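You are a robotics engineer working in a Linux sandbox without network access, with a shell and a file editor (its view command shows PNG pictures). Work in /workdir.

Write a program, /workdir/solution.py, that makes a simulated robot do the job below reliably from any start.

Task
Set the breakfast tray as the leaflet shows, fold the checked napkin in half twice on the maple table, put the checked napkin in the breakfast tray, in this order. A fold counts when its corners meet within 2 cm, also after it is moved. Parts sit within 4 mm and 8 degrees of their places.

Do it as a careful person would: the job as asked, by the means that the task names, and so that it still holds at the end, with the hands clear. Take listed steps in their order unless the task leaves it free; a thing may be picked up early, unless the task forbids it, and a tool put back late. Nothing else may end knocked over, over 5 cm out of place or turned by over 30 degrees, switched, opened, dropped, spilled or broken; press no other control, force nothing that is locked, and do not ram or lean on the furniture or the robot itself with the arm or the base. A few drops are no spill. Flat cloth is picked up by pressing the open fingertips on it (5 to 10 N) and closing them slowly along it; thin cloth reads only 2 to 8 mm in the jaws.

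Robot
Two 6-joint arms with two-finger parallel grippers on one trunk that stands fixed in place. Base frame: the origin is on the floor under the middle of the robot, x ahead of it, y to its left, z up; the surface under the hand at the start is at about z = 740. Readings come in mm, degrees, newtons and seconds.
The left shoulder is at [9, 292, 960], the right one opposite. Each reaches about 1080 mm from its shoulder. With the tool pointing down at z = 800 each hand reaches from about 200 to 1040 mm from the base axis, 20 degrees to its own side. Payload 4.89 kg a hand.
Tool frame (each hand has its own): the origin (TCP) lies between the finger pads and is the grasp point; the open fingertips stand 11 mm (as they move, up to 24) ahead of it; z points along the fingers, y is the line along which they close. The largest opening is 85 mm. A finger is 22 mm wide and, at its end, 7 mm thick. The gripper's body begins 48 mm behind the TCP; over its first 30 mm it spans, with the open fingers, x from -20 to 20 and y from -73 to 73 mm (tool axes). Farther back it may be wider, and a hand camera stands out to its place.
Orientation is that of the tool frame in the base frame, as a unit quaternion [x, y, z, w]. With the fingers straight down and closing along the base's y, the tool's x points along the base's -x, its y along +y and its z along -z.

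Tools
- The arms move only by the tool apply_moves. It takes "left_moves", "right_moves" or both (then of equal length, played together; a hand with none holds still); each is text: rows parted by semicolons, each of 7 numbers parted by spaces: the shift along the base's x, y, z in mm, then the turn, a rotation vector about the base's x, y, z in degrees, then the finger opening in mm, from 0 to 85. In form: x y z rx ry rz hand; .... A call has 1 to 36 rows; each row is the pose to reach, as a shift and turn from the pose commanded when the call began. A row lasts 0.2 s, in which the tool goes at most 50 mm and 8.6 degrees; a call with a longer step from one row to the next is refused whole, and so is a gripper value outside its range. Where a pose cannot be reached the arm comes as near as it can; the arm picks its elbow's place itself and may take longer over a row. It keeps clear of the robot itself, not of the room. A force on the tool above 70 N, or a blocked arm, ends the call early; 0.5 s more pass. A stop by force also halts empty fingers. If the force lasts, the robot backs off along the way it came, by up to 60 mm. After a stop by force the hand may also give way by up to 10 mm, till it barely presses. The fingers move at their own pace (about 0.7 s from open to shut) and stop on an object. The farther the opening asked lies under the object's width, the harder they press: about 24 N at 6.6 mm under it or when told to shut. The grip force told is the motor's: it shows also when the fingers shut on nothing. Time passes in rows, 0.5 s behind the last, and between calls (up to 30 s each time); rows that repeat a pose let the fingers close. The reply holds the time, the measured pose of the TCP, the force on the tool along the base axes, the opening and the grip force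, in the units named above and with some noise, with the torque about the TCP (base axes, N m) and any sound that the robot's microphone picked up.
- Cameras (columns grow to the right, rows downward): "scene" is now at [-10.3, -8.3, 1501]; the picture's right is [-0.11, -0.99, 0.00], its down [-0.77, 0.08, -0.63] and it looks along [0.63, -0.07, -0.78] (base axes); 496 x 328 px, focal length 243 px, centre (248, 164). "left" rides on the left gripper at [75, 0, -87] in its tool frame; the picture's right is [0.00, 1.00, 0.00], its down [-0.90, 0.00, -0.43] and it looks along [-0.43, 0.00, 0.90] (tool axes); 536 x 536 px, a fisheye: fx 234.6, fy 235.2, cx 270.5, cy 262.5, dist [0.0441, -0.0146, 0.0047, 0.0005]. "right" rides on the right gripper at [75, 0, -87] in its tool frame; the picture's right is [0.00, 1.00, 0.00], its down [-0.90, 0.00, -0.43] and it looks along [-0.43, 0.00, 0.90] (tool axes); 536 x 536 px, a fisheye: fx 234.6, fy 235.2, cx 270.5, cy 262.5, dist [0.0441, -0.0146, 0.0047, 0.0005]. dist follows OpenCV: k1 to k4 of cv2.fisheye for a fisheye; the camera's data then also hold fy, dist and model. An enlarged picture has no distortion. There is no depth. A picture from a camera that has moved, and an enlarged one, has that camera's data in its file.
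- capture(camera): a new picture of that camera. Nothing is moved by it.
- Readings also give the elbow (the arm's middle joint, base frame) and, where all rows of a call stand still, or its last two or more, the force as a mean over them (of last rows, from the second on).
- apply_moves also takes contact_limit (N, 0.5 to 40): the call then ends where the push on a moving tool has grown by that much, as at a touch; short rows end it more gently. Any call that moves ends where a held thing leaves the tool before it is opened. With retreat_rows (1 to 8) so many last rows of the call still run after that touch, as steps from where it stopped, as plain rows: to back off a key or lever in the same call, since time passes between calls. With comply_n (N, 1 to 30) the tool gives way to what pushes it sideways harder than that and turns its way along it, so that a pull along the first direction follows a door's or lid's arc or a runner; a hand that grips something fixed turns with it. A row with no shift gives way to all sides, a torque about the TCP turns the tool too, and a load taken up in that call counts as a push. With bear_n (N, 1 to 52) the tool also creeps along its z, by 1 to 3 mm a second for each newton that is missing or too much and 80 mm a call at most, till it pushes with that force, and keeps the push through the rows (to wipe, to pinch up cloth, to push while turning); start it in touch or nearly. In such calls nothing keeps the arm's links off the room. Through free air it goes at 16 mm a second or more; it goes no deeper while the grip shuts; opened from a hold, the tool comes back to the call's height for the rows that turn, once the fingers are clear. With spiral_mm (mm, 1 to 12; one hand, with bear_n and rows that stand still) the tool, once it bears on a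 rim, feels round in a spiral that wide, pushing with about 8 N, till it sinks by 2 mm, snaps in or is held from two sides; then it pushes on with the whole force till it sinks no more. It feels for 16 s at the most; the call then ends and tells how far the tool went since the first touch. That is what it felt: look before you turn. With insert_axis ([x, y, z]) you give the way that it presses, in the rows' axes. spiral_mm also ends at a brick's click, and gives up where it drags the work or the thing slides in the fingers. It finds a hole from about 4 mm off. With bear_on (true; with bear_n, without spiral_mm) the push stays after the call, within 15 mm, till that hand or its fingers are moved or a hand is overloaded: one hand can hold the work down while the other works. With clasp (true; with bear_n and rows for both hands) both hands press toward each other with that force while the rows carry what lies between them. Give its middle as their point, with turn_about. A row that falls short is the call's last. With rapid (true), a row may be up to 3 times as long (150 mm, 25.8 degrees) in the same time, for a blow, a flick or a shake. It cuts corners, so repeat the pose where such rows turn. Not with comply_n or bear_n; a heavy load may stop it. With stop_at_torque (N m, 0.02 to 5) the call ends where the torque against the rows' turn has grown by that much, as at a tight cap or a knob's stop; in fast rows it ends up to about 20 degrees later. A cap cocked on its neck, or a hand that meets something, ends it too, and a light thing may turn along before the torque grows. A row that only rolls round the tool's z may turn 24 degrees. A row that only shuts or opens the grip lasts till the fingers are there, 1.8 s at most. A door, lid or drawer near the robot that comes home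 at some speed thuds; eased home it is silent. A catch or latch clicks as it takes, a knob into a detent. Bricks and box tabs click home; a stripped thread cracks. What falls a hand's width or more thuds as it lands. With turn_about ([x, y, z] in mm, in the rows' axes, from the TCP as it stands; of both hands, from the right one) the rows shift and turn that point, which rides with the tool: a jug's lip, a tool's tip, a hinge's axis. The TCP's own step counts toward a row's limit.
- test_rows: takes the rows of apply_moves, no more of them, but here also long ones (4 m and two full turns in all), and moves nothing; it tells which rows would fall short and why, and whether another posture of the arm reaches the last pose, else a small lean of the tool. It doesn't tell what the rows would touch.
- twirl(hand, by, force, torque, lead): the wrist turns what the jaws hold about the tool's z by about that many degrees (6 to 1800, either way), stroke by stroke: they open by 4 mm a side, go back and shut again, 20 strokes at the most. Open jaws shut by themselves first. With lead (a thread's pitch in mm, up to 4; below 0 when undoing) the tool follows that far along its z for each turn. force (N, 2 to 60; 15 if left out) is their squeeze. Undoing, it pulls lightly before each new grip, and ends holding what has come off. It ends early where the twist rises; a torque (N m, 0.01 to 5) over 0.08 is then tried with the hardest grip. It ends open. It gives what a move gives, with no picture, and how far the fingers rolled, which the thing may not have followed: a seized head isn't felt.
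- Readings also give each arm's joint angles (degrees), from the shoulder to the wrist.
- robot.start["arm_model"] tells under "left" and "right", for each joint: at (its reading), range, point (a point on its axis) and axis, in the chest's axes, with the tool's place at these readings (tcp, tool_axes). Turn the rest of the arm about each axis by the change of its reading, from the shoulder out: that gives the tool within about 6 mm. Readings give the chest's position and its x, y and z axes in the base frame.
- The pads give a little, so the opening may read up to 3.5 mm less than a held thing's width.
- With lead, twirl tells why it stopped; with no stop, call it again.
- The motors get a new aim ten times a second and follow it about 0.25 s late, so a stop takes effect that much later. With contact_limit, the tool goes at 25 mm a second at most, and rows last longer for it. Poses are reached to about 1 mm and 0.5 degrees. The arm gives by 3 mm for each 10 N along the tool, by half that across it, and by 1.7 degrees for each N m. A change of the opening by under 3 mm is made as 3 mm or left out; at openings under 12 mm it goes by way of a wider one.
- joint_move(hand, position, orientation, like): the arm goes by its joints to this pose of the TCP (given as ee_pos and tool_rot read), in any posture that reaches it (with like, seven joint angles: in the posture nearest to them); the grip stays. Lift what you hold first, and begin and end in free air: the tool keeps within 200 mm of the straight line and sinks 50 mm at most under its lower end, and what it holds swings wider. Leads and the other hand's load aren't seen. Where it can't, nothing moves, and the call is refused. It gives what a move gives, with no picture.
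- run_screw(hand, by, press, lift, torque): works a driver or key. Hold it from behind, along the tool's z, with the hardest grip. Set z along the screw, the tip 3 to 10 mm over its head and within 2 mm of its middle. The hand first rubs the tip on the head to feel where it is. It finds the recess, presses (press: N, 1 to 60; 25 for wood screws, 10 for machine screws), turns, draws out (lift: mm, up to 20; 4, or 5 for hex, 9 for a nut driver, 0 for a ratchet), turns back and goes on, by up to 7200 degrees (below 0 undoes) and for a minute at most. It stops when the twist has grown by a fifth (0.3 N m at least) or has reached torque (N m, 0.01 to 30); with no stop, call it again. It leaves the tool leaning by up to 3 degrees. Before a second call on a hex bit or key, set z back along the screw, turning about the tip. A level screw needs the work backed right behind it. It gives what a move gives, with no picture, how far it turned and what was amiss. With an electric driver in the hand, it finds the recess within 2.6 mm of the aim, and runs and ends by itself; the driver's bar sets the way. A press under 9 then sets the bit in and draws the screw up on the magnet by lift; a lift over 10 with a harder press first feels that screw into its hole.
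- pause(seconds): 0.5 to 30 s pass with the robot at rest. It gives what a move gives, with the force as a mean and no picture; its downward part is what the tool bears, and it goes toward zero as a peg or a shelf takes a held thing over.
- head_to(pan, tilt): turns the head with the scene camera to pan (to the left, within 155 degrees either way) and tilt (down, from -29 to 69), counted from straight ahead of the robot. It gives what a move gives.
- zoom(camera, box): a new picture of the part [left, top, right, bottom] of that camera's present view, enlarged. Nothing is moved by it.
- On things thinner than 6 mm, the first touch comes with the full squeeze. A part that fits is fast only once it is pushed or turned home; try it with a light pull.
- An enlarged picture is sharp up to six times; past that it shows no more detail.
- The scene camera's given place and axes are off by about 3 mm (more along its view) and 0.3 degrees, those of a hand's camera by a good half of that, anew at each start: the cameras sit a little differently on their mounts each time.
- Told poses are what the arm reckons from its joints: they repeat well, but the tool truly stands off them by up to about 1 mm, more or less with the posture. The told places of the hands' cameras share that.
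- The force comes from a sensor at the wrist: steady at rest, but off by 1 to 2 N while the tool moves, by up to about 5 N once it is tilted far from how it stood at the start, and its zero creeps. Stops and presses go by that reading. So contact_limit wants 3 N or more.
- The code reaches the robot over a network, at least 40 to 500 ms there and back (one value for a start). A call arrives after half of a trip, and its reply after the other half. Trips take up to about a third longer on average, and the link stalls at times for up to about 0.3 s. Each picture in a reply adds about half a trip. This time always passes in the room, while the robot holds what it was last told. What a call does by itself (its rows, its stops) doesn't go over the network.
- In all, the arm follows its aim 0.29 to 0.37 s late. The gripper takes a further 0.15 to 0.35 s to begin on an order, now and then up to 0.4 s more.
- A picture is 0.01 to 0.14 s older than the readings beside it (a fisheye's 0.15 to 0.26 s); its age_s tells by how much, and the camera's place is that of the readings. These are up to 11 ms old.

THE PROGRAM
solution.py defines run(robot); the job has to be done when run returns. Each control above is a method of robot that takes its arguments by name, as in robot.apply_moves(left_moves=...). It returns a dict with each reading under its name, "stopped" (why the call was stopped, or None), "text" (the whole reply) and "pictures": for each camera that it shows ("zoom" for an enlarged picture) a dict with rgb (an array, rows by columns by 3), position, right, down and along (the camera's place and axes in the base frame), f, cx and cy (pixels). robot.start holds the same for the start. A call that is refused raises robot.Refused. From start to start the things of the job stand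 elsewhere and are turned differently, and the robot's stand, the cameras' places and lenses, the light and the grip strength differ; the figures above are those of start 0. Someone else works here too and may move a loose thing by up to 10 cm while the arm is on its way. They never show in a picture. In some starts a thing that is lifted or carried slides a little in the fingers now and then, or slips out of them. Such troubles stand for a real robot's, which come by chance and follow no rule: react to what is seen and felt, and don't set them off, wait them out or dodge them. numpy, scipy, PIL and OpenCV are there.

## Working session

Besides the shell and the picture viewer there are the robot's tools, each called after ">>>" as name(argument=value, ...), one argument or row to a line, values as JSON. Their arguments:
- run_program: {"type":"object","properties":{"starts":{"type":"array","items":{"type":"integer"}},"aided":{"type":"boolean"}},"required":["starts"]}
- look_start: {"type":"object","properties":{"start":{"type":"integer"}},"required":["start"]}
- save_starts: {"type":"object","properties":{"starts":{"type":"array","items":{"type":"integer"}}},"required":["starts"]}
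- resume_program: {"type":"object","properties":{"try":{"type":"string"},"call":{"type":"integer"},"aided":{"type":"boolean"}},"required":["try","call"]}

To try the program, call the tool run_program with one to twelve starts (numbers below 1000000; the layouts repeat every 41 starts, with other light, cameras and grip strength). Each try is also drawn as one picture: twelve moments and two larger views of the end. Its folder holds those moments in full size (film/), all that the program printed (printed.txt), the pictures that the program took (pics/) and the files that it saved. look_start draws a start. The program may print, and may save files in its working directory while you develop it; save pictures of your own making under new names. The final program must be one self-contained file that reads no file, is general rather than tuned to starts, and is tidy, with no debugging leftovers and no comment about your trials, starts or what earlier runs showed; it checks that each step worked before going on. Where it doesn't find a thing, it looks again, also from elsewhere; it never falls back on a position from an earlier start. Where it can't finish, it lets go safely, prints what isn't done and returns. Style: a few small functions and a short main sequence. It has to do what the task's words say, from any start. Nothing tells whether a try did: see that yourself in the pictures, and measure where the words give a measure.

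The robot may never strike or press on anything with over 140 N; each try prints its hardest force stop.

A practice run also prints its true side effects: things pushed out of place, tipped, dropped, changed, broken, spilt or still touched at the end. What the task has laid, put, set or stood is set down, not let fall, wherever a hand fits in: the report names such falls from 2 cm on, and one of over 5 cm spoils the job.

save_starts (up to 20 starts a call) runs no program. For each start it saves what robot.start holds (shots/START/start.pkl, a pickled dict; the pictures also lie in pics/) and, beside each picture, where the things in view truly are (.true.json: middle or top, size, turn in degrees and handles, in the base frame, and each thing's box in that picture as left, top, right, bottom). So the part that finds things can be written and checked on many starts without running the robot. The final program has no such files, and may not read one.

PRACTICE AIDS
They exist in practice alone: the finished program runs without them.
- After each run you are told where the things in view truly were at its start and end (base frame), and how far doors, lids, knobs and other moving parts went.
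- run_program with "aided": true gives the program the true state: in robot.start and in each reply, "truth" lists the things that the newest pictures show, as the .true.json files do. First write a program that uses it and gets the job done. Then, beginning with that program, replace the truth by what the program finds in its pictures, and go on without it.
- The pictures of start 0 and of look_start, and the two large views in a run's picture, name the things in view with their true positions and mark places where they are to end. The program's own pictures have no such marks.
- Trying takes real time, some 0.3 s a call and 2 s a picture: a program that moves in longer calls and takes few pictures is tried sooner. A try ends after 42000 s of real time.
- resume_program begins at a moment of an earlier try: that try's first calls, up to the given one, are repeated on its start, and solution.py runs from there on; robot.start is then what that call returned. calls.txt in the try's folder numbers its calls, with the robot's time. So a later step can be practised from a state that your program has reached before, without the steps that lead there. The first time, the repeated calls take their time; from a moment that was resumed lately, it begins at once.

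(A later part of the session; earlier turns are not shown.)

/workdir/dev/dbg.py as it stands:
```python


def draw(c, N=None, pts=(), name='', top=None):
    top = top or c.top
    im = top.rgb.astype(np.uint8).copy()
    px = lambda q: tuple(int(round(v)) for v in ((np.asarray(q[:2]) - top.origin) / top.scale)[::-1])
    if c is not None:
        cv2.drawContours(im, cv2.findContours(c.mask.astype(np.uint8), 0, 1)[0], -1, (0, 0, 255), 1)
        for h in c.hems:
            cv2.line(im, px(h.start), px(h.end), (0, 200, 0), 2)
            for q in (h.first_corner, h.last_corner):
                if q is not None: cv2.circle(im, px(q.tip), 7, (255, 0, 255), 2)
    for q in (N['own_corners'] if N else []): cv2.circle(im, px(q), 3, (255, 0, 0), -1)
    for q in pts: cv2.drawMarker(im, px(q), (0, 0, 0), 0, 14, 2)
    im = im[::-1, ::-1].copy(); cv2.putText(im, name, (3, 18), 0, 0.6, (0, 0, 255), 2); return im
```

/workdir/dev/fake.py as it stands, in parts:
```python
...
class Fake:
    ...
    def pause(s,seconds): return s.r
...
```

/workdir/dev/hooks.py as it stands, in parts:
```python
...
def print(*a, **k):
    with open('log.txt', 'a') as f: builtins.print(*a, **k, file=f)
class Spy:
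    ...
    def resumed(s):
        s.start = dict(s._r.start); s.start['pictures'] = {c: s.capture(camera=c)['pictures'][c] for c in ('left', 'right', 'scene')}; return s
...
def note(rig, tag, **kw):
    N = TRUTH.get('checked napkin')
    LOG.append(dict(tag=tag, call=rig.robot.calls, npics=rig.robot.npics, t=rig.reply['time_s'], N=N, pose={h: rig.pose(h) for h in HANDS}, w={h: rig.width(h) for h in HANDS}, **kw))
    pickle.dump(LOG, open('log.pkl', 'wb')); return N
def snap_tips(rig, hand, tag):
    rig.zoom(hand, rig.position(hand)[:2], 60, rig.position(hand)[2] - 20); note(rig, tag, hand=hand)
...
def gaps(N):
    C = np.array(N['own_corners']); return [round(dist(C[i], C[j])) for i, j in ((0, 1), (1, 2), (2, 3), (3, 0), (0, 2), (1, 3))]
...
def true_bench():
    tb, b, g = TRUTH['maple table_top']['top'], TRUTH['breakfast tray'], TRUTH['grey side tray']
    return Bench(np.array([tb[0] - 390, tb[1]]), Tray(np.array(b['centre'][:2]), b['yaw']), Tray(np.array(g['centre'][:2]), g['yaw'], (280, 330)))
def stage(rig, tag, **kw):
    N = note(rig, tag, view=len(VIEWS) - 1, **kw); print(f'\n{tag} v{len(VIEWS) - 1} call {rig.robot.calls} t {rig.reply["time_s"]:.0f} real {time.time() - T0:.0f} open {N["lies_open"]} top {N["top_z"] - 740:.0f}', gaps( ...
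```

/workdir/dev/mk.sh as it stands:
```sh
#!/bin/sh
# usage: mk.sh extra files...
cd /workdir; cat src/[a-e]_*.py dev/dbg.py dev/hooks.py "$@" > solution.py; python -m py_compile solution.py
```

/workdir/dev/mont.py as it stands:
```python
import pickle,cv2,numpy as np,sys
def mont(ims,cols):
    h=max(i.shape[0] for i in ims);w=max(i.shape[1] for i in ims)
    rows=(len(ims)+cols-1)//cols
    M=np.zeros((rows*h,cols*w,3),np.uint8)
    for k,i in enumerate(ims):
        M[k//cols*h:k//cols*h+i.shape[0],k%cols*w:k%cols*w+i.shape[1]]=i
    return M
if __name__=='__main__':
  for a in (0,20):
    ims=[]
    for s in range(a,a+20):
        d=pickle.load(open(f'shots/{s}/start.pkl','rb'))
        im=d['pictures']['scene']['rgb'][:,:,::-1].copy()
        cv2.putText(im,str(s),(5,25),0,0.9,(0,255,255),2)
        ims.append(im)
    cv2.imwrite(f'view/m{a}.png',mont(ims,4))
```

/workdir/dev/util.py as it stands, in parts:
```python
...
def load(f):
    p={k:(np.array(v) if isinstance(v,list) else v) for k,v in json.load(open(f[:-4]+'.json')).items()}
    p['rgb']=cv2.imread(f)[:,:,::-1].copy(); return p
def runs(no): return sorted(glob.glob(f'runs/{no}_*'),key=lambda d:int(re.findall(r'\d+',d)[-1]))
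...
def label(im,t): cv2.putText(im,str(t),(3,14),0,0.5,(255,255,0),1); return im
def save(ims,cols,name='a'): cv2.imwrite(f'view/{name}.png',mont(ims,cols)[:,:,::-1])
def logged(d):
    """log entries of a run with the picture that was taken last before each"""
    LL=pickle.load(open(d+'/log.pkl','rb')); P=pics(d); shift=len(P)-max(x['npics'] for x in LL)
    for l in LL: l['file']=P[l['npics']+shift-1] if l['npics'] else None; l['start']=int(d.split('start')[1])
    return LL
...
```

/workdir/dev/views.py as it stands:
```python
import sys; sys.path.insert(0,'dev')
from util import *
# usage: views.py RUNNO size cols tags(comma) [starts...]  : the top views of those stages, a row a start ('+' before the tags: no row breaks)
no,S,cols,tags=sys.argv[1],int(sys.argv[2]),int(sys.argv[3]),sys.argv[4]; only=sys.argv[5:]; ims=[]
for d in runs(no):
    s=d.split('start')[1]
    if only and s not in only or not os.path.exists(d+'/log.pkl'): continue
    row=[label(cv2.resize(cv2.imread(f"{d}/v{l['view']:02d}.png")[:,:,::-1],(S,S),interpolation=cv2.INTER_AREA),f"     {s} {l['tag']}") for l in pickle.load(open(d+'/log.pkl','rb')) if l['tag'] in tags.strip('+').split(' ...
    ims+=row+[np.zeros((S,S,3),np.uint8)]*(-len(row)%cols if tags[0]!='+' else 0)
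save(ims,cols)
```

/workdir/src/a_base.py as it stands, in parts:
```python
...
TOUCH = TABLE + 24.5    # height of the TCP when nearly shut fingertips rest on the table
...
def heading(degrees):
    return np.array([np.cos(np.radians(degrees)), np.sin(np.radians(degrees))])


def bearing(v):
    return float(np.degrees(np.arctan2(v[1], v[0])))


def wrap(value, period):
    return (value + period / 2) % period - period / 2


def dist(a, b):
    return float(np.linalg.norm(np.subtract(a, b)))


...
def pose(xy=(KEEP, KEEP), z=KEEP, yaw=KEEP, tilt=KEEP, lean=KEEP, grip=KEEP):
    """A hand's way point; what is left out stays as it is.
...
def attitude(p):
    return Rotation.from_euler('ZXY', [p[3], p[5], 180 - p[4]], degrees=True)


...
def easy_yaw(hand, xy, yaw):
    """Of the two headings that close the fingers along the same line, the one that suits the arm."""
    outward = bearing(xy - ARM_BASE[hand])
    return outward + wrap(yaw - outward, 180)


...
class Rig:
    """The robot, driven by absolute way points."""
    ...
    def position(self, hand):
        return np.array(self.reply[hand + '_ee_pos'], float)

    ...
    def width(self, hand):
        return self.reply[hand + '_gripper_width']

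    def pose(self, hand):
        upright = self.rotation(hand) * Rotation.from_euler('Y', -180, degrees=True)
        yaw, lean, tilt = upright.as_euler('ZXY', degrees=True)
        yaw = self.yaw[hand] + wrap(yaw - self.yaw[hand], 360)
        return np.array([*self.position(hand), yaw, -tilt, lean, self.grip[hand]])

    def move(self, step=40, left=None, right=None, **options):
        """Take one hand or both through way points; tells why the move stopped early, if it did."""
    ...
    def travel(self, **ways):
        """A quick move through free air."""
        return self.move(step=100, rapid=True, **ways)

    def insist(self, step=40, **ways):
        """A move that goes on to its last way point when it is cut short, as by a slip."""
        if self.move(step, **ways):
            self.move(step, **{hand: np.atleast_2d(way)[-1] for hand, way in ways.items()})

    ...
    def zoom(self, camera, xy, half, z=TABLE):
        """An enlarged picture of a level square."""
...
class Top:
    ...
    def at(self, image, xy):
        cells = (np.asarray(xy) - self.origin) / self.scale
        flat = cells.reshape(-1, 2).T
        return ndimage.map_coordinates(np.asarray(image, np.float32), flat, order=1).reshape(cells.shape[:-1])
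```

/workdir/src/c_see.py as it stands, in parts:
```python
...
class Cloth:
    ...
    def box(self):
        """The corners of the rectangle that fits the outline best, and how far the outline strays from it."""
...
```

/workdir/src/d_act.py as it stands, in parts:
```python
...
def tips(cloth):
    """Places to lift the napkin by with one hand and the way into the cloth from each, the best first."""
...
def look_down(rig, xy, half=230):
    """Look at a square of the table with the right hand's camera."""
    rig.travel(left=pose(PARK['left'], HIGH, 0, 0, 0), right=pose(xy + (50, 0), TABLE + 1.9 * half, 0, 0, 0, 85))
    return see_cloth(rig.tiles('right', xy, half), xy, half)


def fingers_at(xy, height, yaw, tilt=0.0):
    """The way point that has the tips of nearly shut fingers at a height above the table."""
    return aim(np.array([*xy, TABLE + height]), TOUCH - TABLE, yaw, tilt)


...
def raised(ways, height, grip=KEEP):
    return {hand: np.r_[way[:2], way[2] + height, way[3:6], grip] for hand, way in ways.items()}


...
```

View /workdir/view/a.png

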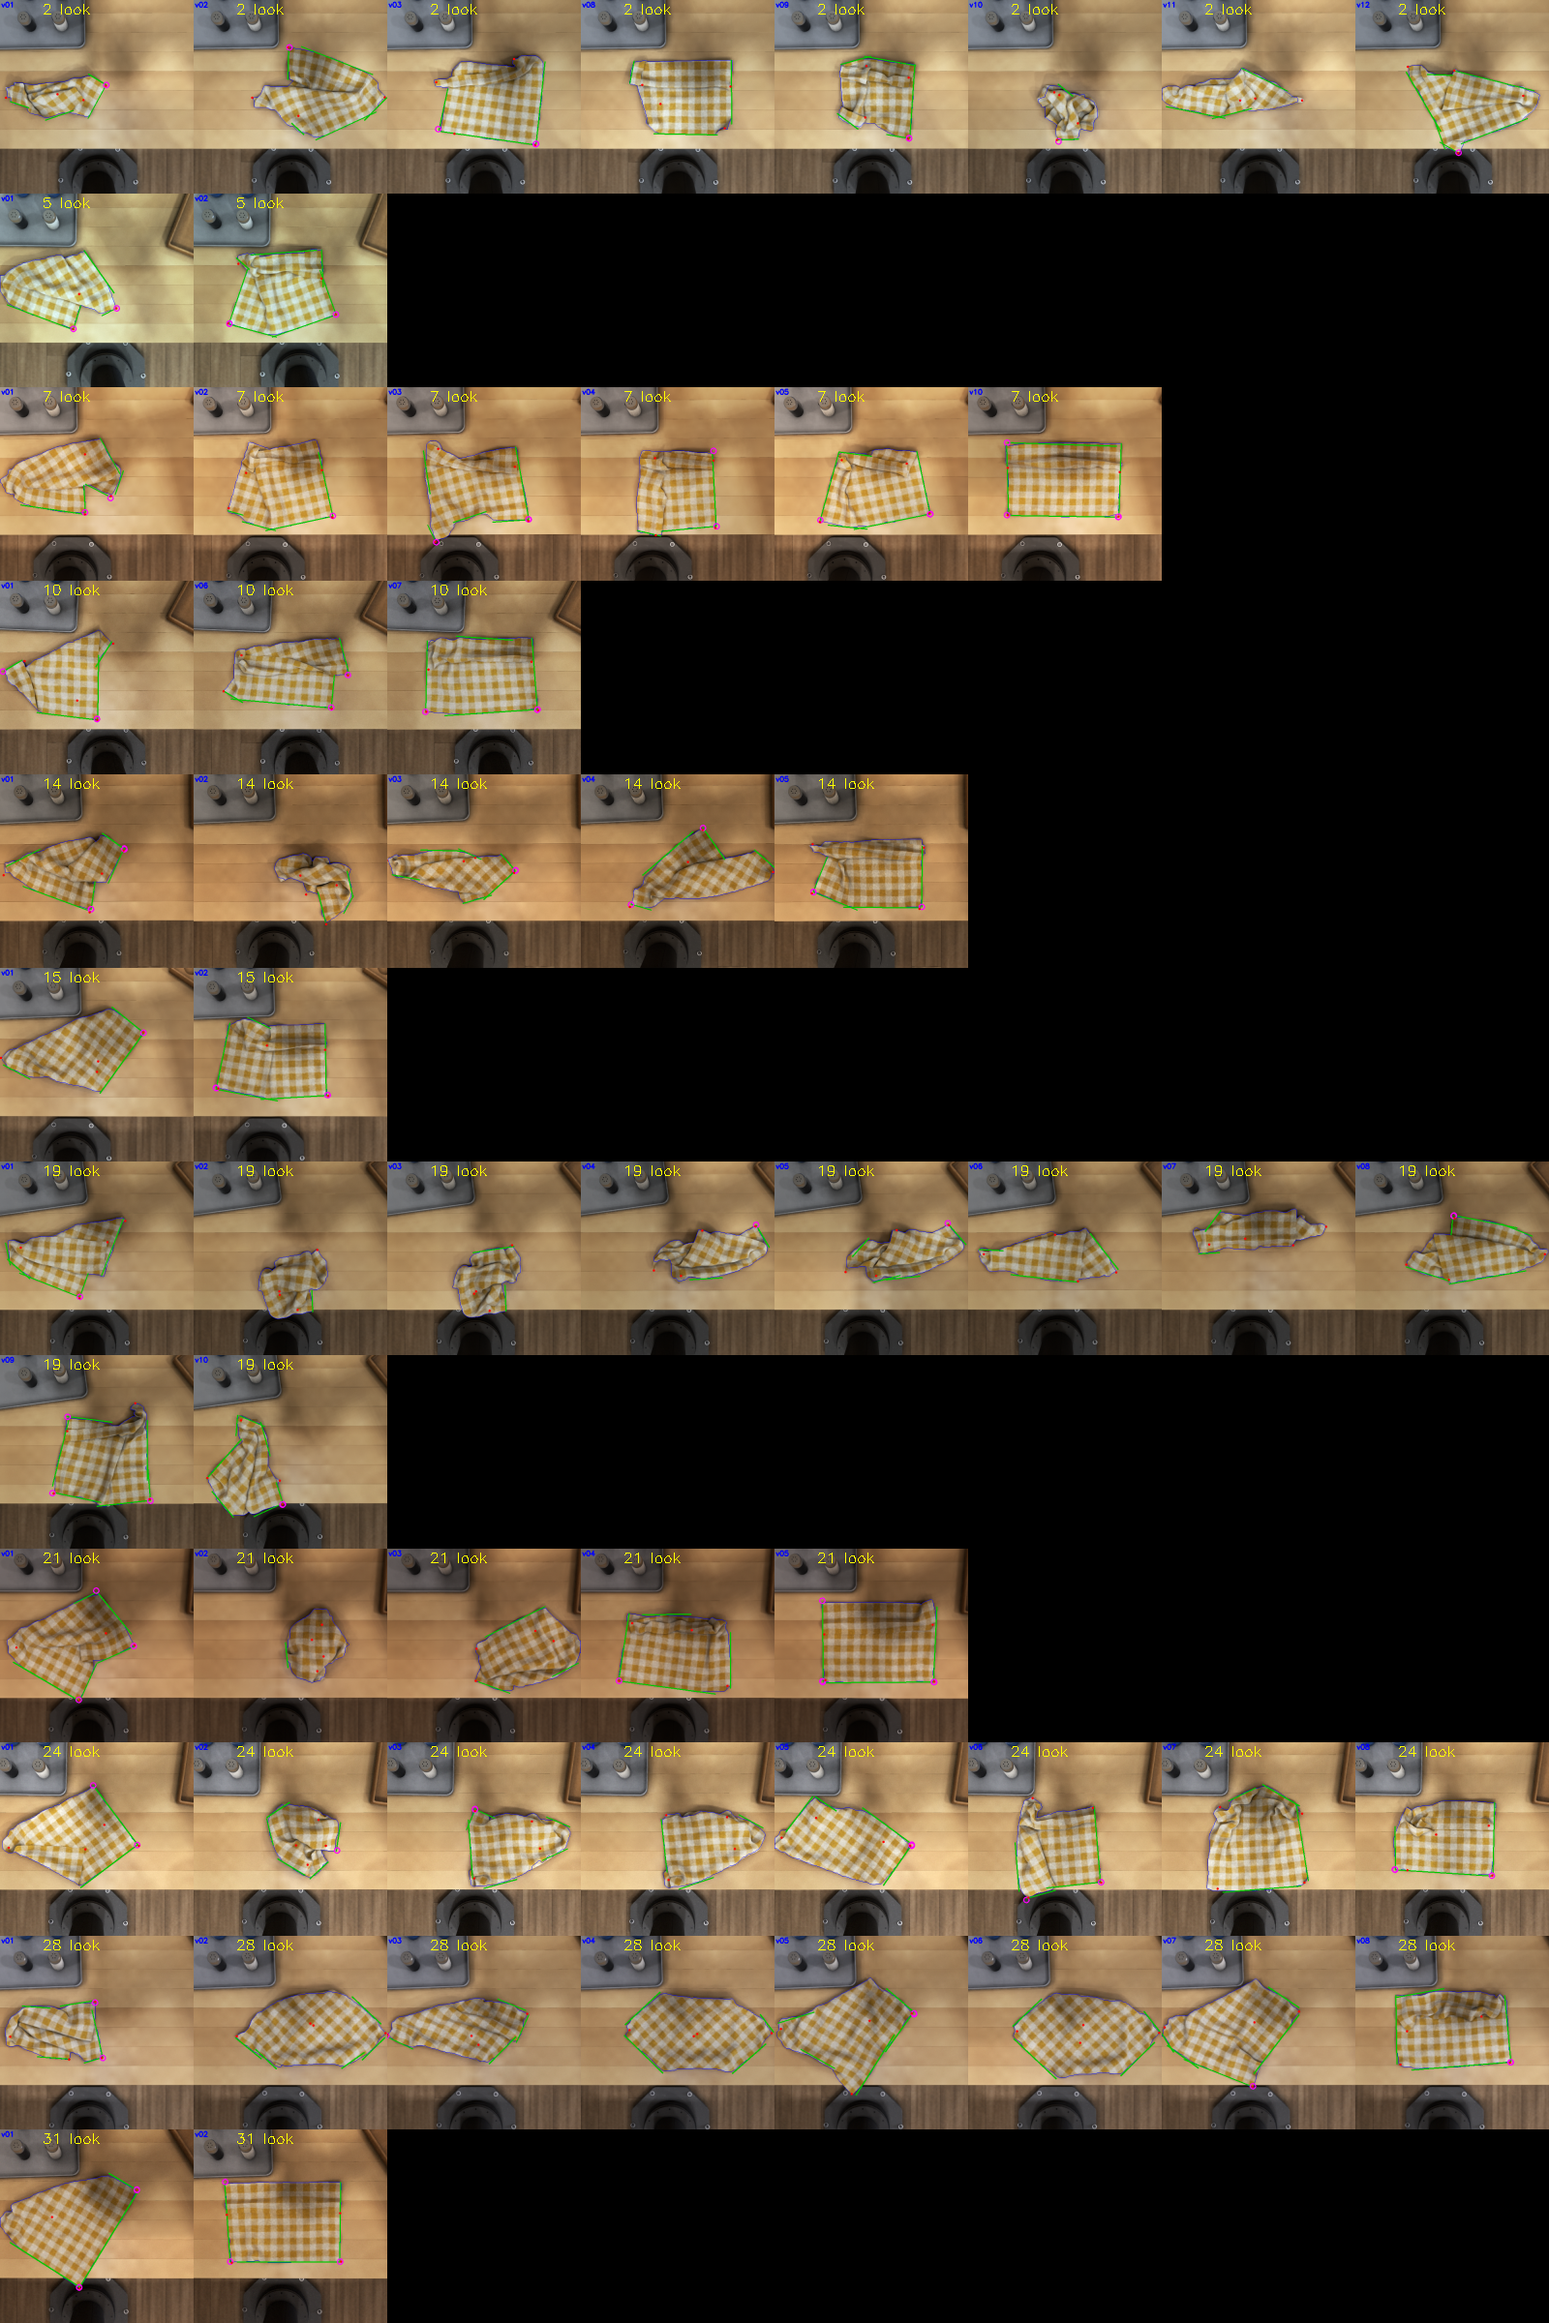

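```bash
cd /workdir; python dev/views.py 010 310 5 fold1,fold2,failed2,moved 10 14 15 21 31; cp view/a.png view/b.png; cat > dev/tips.py <<'E'
import sys; sys.path.insert(0,'dev')
from util import *
# usage: tips.py RUNNO size cols tags(comma) [starts...]
no,S,cols,tags=sys.argv[1],int(sys.argv[2]),int(sys.argv[3]),sys.argv[4]; only=sys.argv[5:]; ims=[]
for d in runs(no):
    s=d.split('start')[1]
    if only and s not in only or not os.path.exists(d+'/log.pkl'): continue
    row=[]
    for l in logged(d):
        if l['tag'] in tags.strip('+').split(','):
            im=cv2.imread(l['file'])[:,:,::-1].astype(float); im=(255*(im/255)**0.7).astype(np.uint8)
            row.append(label(cv2.resize(im,(S,S),interpolation=cv2.INTER_AREA),f"{s} {l['call']} {l['tag']} {l['w']['right']}"))
    ims+=row+[np.zeros((S,S,3),np.uint8)]*(-len(row)%cols if tags[0]!='+' else 0)
save(ims,cols)
E
python dev/tips.py 010 260 6 +down,opened,pinched,scene 10 15 14
```

```text
(no output)
```

View /workdir/view/b.png

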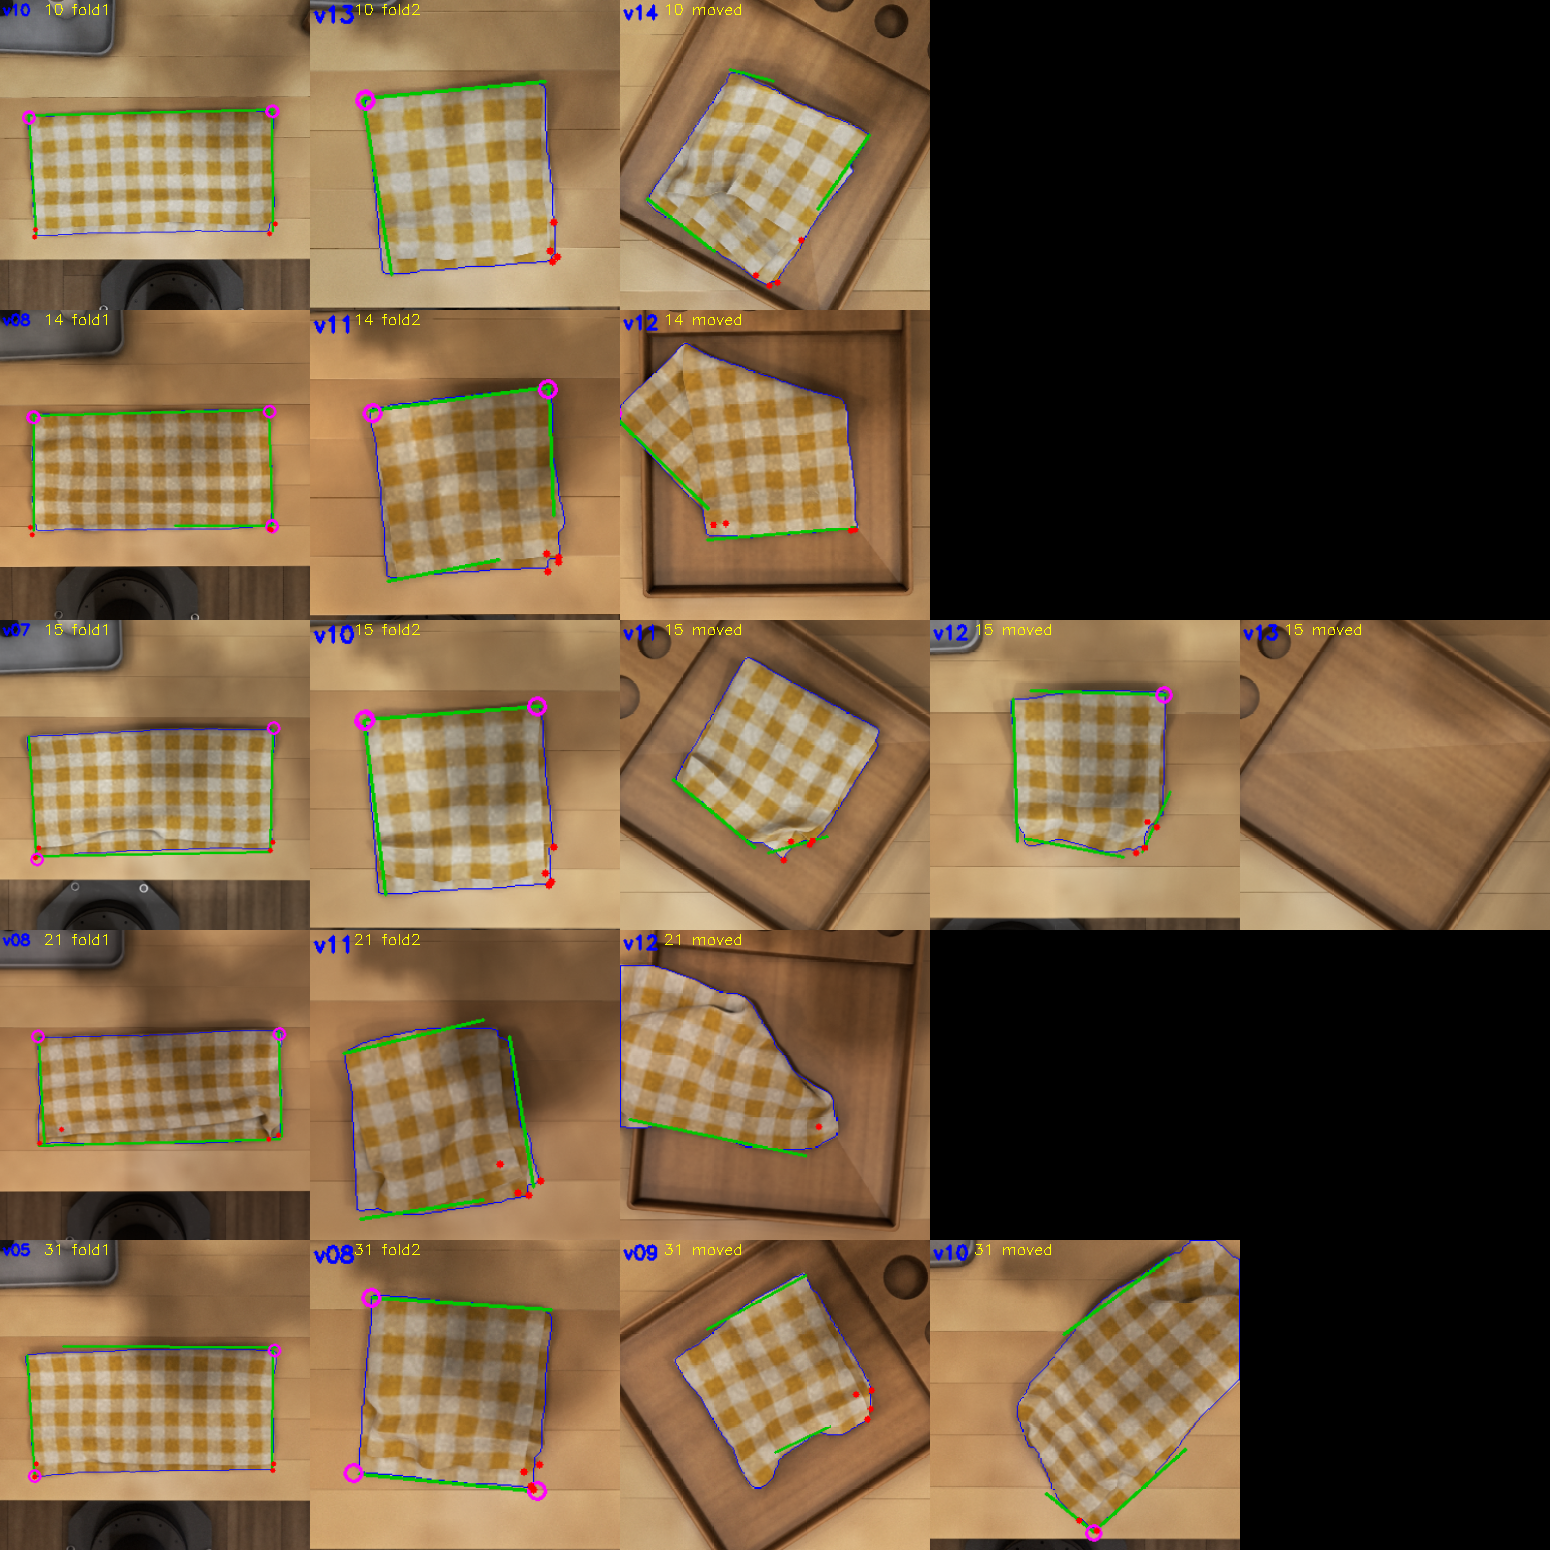

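View /workdir/view/a.png

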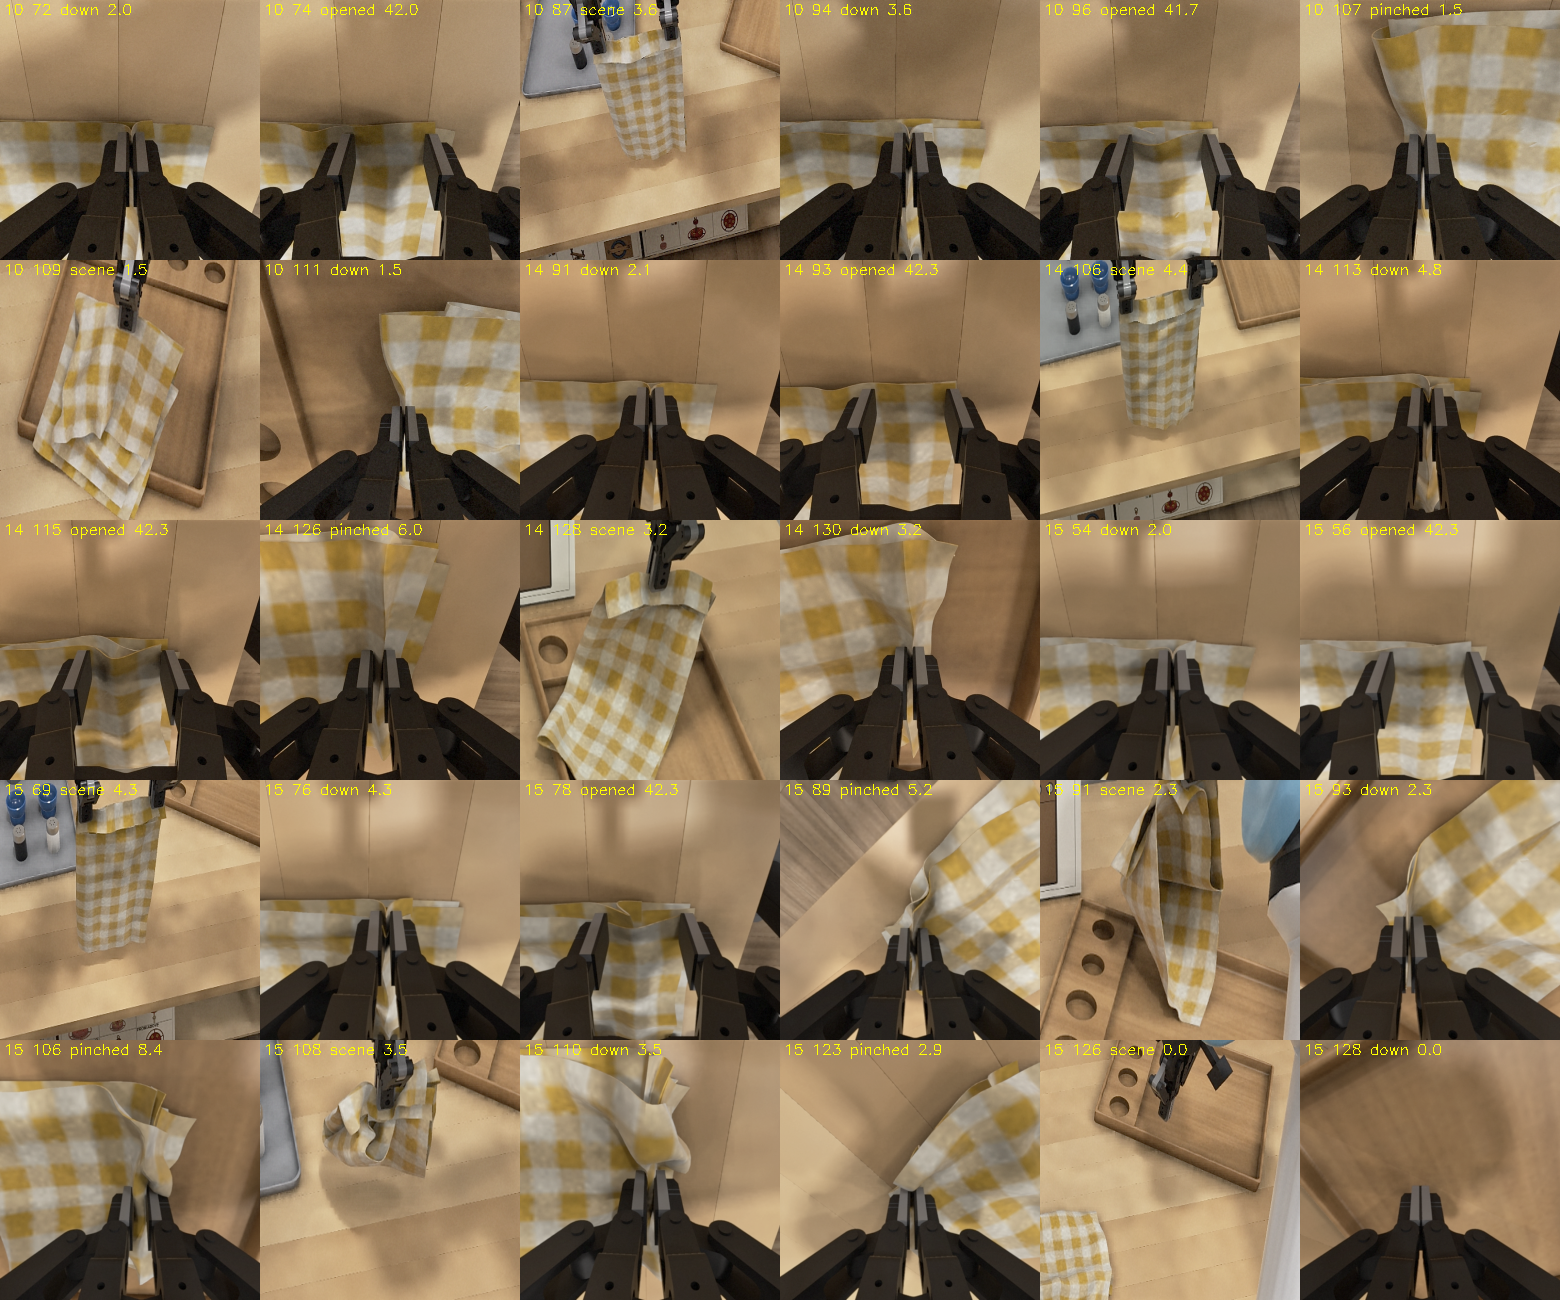

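```bash
cd /workdir
cat > solution.py <<'E'
import time
def run(robot):
    t0 = time.time(); robot.pause(seconds=8)
    open('log.txt', 'w').write(f'{t0 % 10000:.0f} {time.time() % 10000:.0f}\n')
E
grep -n . runs/010_start14/calls.txt | sed -n '1,4p;112,122p' | cut -c1-150; grep -o 'fold[12] v[0-9]* call [0-9]*' runs/010_start*/log.txt
```

```text
1:1 1.9 s apply_moves
2:2 3.2 s head_to
3:3 3.3 s capture
4:4 5.6 s apply_moves
112:112 189.1 s apply_moves
113:113 190.4 s apply_moves
114:114 190.6 s zoom
115:115 193.7 s apply_moves
116:116 193.9 s zoom
117:117 195.4 s apply_moves
118:118 197.6 s apply_moves
119:119 197.8 s zoom
120:120 198.0 s zoom
121:121 198.3 s zoom
122:122 198.6 s zoom
runs/010_start10/log.txt:fold1 v10 call 80
runs/010_start10/log.txt:fold2 v13 call 102
runs/010_start14/log.txt:fold1 v8 call 99
runs/010_start14/log.txt:fold2 v11 call 121
runs/010_start15/log.txt:fold1 v7 call 62
runs/010_start15/log.txt:fold2 v10 call 84
runs/010_start21/log.txt:fold1 v8 call 102
runs/010_start21/log.txt:fold2 v11 call 124
runs/010_start31/log.txt:fold1 v5 call 57
runs/010_start31/log.txt:fold2 v8 call 79
runs/010_start5/log.txt:fold1 v5 call 57
runs/010_start7/log.txt:fold1 v13 call 132
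```

>>> resume_program(
  try="010_start2",
  call=3,
  aided=true,
)

```text
start 2: the program ran to its end; ended at 12 s after 1 calls; force stops 0; side effects: none; picture: runs/011_start2/film.png
truly, at the start (base frame, mm): breakfast tray middle [817.0, -522.0, 751.0], turned 79.0 degrees; egg cup middle [722.0, 178.0, 766.0], turned -89.0 degrees; boiled egg middle [832.0, 181.0, 772.0], turned -89.0 degrees; egg cup middle [723.0, 98.0, 766.0], turned -89.0 degrees; boiled egg middle [833.0, 101.0, 772.0], turned -89.0 degrees; small salt shaker middle [638.0, 96.0, 772.0], turned -89.0 degrees; small pepper shaker middle [637.0, 176.0, 772.0], turned -89.0 degrees; checked napkin middle [761.0, -177.0, 762.0], its own corners [[813.0, -115.0, 762.0], [802.0, -260.0, 741.0], [806.0, -260.0, 741.0], [689.0, -119.0, 741.0]], 21% lying open; maple table top [722.0, -40.0, 740.0], turned -90.0 degrees; breakfast tray top [855.0, -530.0, 745.0], turned 79.0 degrees; grey side tray middle [742.0, 178.0, 749.0], turned -89.0 degrees
truly, at the end (base frame, mm): breakfast tray middle [817.0, -522.0, 751.0], turned 79.0 degrees; egg cup middle [722.0, 178.0, 766.0], turned -89.0 degrees; boiled egg middle [832.0, 181.0, 772.0], turned -89.0 degrees; egg cup middle [723.0, 98.0, 766.0], turned -89.0 degrees; boiled egg middle [833.0, 101.0, 772.0], turned -89.0 degrees; small salt shaker middle [638.0, 96.0, 772.0], turned -89.0 degrees; small pepper shaker middle [637.0, 176.0, 772.0], turned -89.0 degrees; checked napkin middle [761.0, -177.0, 762.0], its own corners [[813.0, -115.0, 762.0], [802.0, -260.0, 741.0], [806.0, -260.0, 741.0], [689.0, -119.0, 741.0]], 21% lying open; maple table top [722.0, -40.0, 740.0], turned -90.0 degrees; breakfast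 tray top [855.0, -530.0, 745.0], turned 79.0 degrees; teal t-shirt middle [705.0, 500.0, 777.0], its own corners (two of the hem, then the upper outer ends) [[623.0, 490.0, 746.0], [693.0, 504.0, 745.0], [752.0, 402.0, 745.0], [647.0, 574.0, 745.0]], the middle of its top edge [794.0, 474.0, 746.0], 20% lying open; small white wash tub middle [707.0, 485.0, 782.0], turned -90.0 degrees
```

>>> resume_program(
  try="010_start5",
  call=3,
  aided=true,
)

```text
start 5: the program ran to its end; ended at 13 s after 1 calls; force stops 0; side effects: none; picture: runs/012_start5/film.png
truly, at the start (base frame, mm): breakfast tray middle [678.0, -298.0, 751.0], turned -112.0 degrees; egg cup middle [714.0, 246.0, 766.0], turned -91.0 degrees; boiled egg middle [824.0, 246.0, 772.0], turned -91.0 degrees; egg cup middle [713.0, 166.0, 766.0], turned -91.0 degrees; boiled egg middle [823.0, 166.0, 772.0], turned -91.0 degrees; small salt shaker middle [628.0, 167.0, 772.0], turned -91.0 degrees; small pepper shaker middle [629.0, 247.0, 772.0], turned -91.0 degrees; checked napkin middle [736.0, -84.0, 762.0], its own corners [[789.0, -28.0, 741.0], [764.0, -142.0, 741.0], [766.0, -150.0, 748.0], [664.0, -22.0, 742.0]], 22% lying open; maple table top [722.0, 10.0, 740.0], turned -90.0 degrees; breakfast tray top [642.0, -283.0, 745.0], turned -112.0 degrees; grey side tray middle [734.0, 246.0, 749.0], turned -91.0 degrees
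truly, at the end (base frame, mm): breakfast tray middle [678.0, -298.0, 751.0], turned -112.0 degrees; egg cup middle [714.0, 246.0, 766.0], turned -91.0 degrees; boiled egg middle [824.0, 246.0, 772.0], turned -91.0 degrees; egg cup middle [713.0, 166.0, 766.0], turned -91.0 degrees; boiled egg middle [823.0, 166.0, 772.0], turned -91.0 degrees; small salt shaker middle [628.0, 167.0, 772.0], turned -91.0 degrees; small pepper shaker middle [629.0, 247.0, 772.0], turned -91.0 degrees; checked napkin middle [736.0, -84.0, 762.0], its own corners [[789.0, -28.0, 741.0], [764.0, -142.0, 741.0], [766.0, -150.0, 748.0], [664.0, -22.0, 742.0]], 22% lying open; maple table top [722.0, 10.0, 740.0], turned -90.0 degrees; breakfast tray top [642.0, -283.0, 745.0], turned -112.0 degrees; teal t-shirt middle [705.0, 550.0, 777.0], its own corners (two of the hem, then the upper outer ends) [[623.0, 540.0, 746.0], [693.0, 554.0, 745.0], [752.0, 452.0, 745.0], [647.0, 624.0, 745.0]], the middle of its top edge [794.0, 524.0, 746.0], 20% lying open; small white wash tub middle [707.0, 535.0, 782.0], turned -90.0 degrees
```

```bash
cd /workdir; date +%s | cut -c7-; for d in runs/01[1-9]*; do echo $d $(cat $d/log.txt); done
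```

```text
3663
runs/011_start2 3517 3540
runs/012_start5 3621 3646
```

```bash
cd /workdir
python - <<'E'
import sys; sys.path.insert(0,'dev')
from util import *
for s in (5,10,14,15,31,21):
    L=pickle.load(open(f'runs/010_start{s}/log.pkl','rb')); out=[]; prev=None
    for l in L:
        if l['tag'] in('fold1','fold2','moved'): out.append(l['tag'])
        if l['tag']=='fold2': out.append(str((np.array(l['N']['own_corners'])[:,2]-740).round()))
        if l['tag']=='pinch': out.append('/'.join(f"{l['pose'][h][2]:.1f}" for h in l['ways']))
        if l['tag']=='opened': out.append('o'+'/'.join(f"{l['pose'][h][2]:.1f}" for h in ('left','right')))
    print(s,' '.join(out))
E
```

```text
5 766.5 765.5/765.4 765.8/765.6 o764.4/764.2 fold1 766.8/767.4
10 766.8 764.8/764.6 765.5/764.8 765.4/764.6 o764.0/763.6 fold1 766.8/766.5 o764.4/764.9 fold2 [2. 3. 1. 3.] 766.5 moved
14 768.9 766.0/766.9 767.8 766.2 765.5/766.1 765.2/765.8 o764.6/765.0 fold1 766.7/768.5 o765.2/766.5 fold2 [8. 1. 1. 9.] 767.8 moved
15 765.2 766.5/765.7 765.3/765.3 o764.3/764.5 fold1 767.2/766.8 o764.5/765.5 fold2 [1. 1. 2. 3.] 766.8 moved 771.5 moved 766.5 moved
31 765.8 765.1/765.2 765.4/765.3 o764.2/764.4 fold1 766.9/767.2 o764.7/765.4 fold2 [1. 1. 2. 3.] 766.2 moved 771.1 moved
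21 766.6 766.2/766.6 766.8 765.7/767.5 765.1/766.0 765.3/765.7 o764.1/764.9 fold1 766.4/767.1 o765.8/765.7 fold2 [1. 1. 1. 9.] 767.4 moved
```

```bash
cd /workdir; python - <<'E'
s=open('dev/hooks.py').read()
s=s.replace("""    tb, b, g = TRUTH['maple table_top']['top'], TRUTH['breakfast tray'], TRUTH['grey side tray']
""","""    tb, b = TRUTH['maple table_top']['top'], TRUTH['breakfast tray']; g = TRUTH.get('grey side tray', dict(centre=[tb[0] + 15, tb[1] + 228], yaw=-90))
""")
s+='''
def report(rig, tag, xy, half):
    cloth = look_down(rig, xy, half); N = stage(rig, tag)
    if cloth: C, stray = cloth.box(); print(' box', [round(dist(C[k].tip, C[k - 1].tip)) for k in range(2)], f'stray {stray:.0f} z', (np.array(N['own_corners'])[:, 2] - 740).round().astype(int).tolist(), end='')
    return cloth
'''
open('dev/hooks.py','w').write(s)
E
cat > dev/e8.py <<'E'
def gather(rig, spot, inward, gape, keep, force=7, lean=0.0, height=18):
    """keep: 1 the inner finger stands still, 0 both move, -1 the outer one stands still"""
    yaw = easy_yaw('right', spot, bearing(inward) - 90); way = fingers_at(spot, 0, yaw); way[5] = -lean * np.sign(inward @ heading(yaw + 90)); ways = {'right': way}
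    rig.travel(**raised(ways, 120, gape)); rig.move(**raised(ways, height)); rig.move(contact_limit=4, **raised(ways, -12))
    G = [gape] * 2 + list(np.linspace(gape, 0, int(gape / 5) + 1))
    rig.move(bear_n=force, right=[pose(spot + keep * inward * (gape - g) / 2, yaw=yaw + 0.6 * (k % 2 == 0), grip=g) for k, g in enumerate(G)])
    snap_tips(rig, 'right', 'pinched'); print(f' gather {gape} keep {keep} w', rig.width('right'), end=''); return yaw
def lay(rig, end, trailing, L, floor, yaw):
    start = end + 1.3 * L * trailing
    rig.insist(step=30, right=[pose(z=TOUCH + L + 50), fingers_at(start, L + 50, yaw), pose()]); print(' lifted w', rig.width('right'), end='')
    rig.zoom('scene', rig.position('right')[:2], 110, 830); note(rig, 'scene')
    rig.insist(step=20, right=[fingers_at(start, floor + L + 5, yaw), fingers_at(end + 0.3 * L * trailing, floor + 0.25 * L, yaw), fingers_at(end, floor + 9, yaw)])
    snap_tips(rig, 'right', 'down'); N = TRUTH['checked napkin']; print(' down', gaps(N), end='')
    rig.move(right=pose(grip=16)); rig.move(step=12, right=[fingers_at(end - 30 * trailing, floor + 9, yaw), fingers_at(end - 45 * trailing, floor + 25, yaw)])
    rig.move(right=pose(z=TOUCH + 90))
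def spine(cloth, guess):
    C, _ = cloth.box(); k = int(np.argmax([c.second @ guess for c in C])); return (C[k].tip + C[(k + 1) % 4].tip) / 2, C[k].second
def run(robot):
    rig = Rig(Spy(robot).resumed()); bench = true_bench(); lane = bench.lane
    cloth = report(rig, 'fold1', lane + (120, 0), 190); C, _ = cloth.box(); centre = np.mean([c.tip for c in C], 0); along = max((c.first for c in C), key=lambda v: v[1])
    yaw = gather(rig, centre, along, 42, 0); trailing = np.array([0, 1.0])
    lay(rig, lane + (120, -60), trailing, 125, 0, 0); cloth = report(rig, 'fold2', lane + (120, -10), 130)
    for n, outside in enumerate((8, 8, -4)):
        border, inward = spine(cloth, trailing); gape = 46
        yaw = gather(rig, border + inward * (gape / 2 - outside), inward, gape, 1, lean=1.5, height=25)
        target, yaws, floor = (bench.tray.at(0, -39), bench.tray.yaw, 5) if n % 2 == 0 else (lane + (130, -60), 0, 0)
        turn = wrap(yaws - bearing(inward), 90); trailing = heading(bearing(inward) + turn)
        lay(rig, target - 35 * trailing, trailing, 108, floor, yaw + turn); cloth = report(rig, 'moved', target, 150)
        if max(gaps(TRUTH['checked napkin'])) > 60: break
E
dev/mk.sh dev/e8.py; python - <<'E'
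import numpy as np
exec(open('/workdir/src/a_base.py').read())
print(attitude(pose((0,0),0,0,0,10)).apply([0,23,24]),attitude(pose((0,0),0,0,0,10)).apply([0,-23,24]))
E
```

```text
[ 2.93915232e-15  2.68181346e+01 -1.96414780e+01] [ 2.93915232e-15 -1.84830221e+01 -2.76292942e+01]
```

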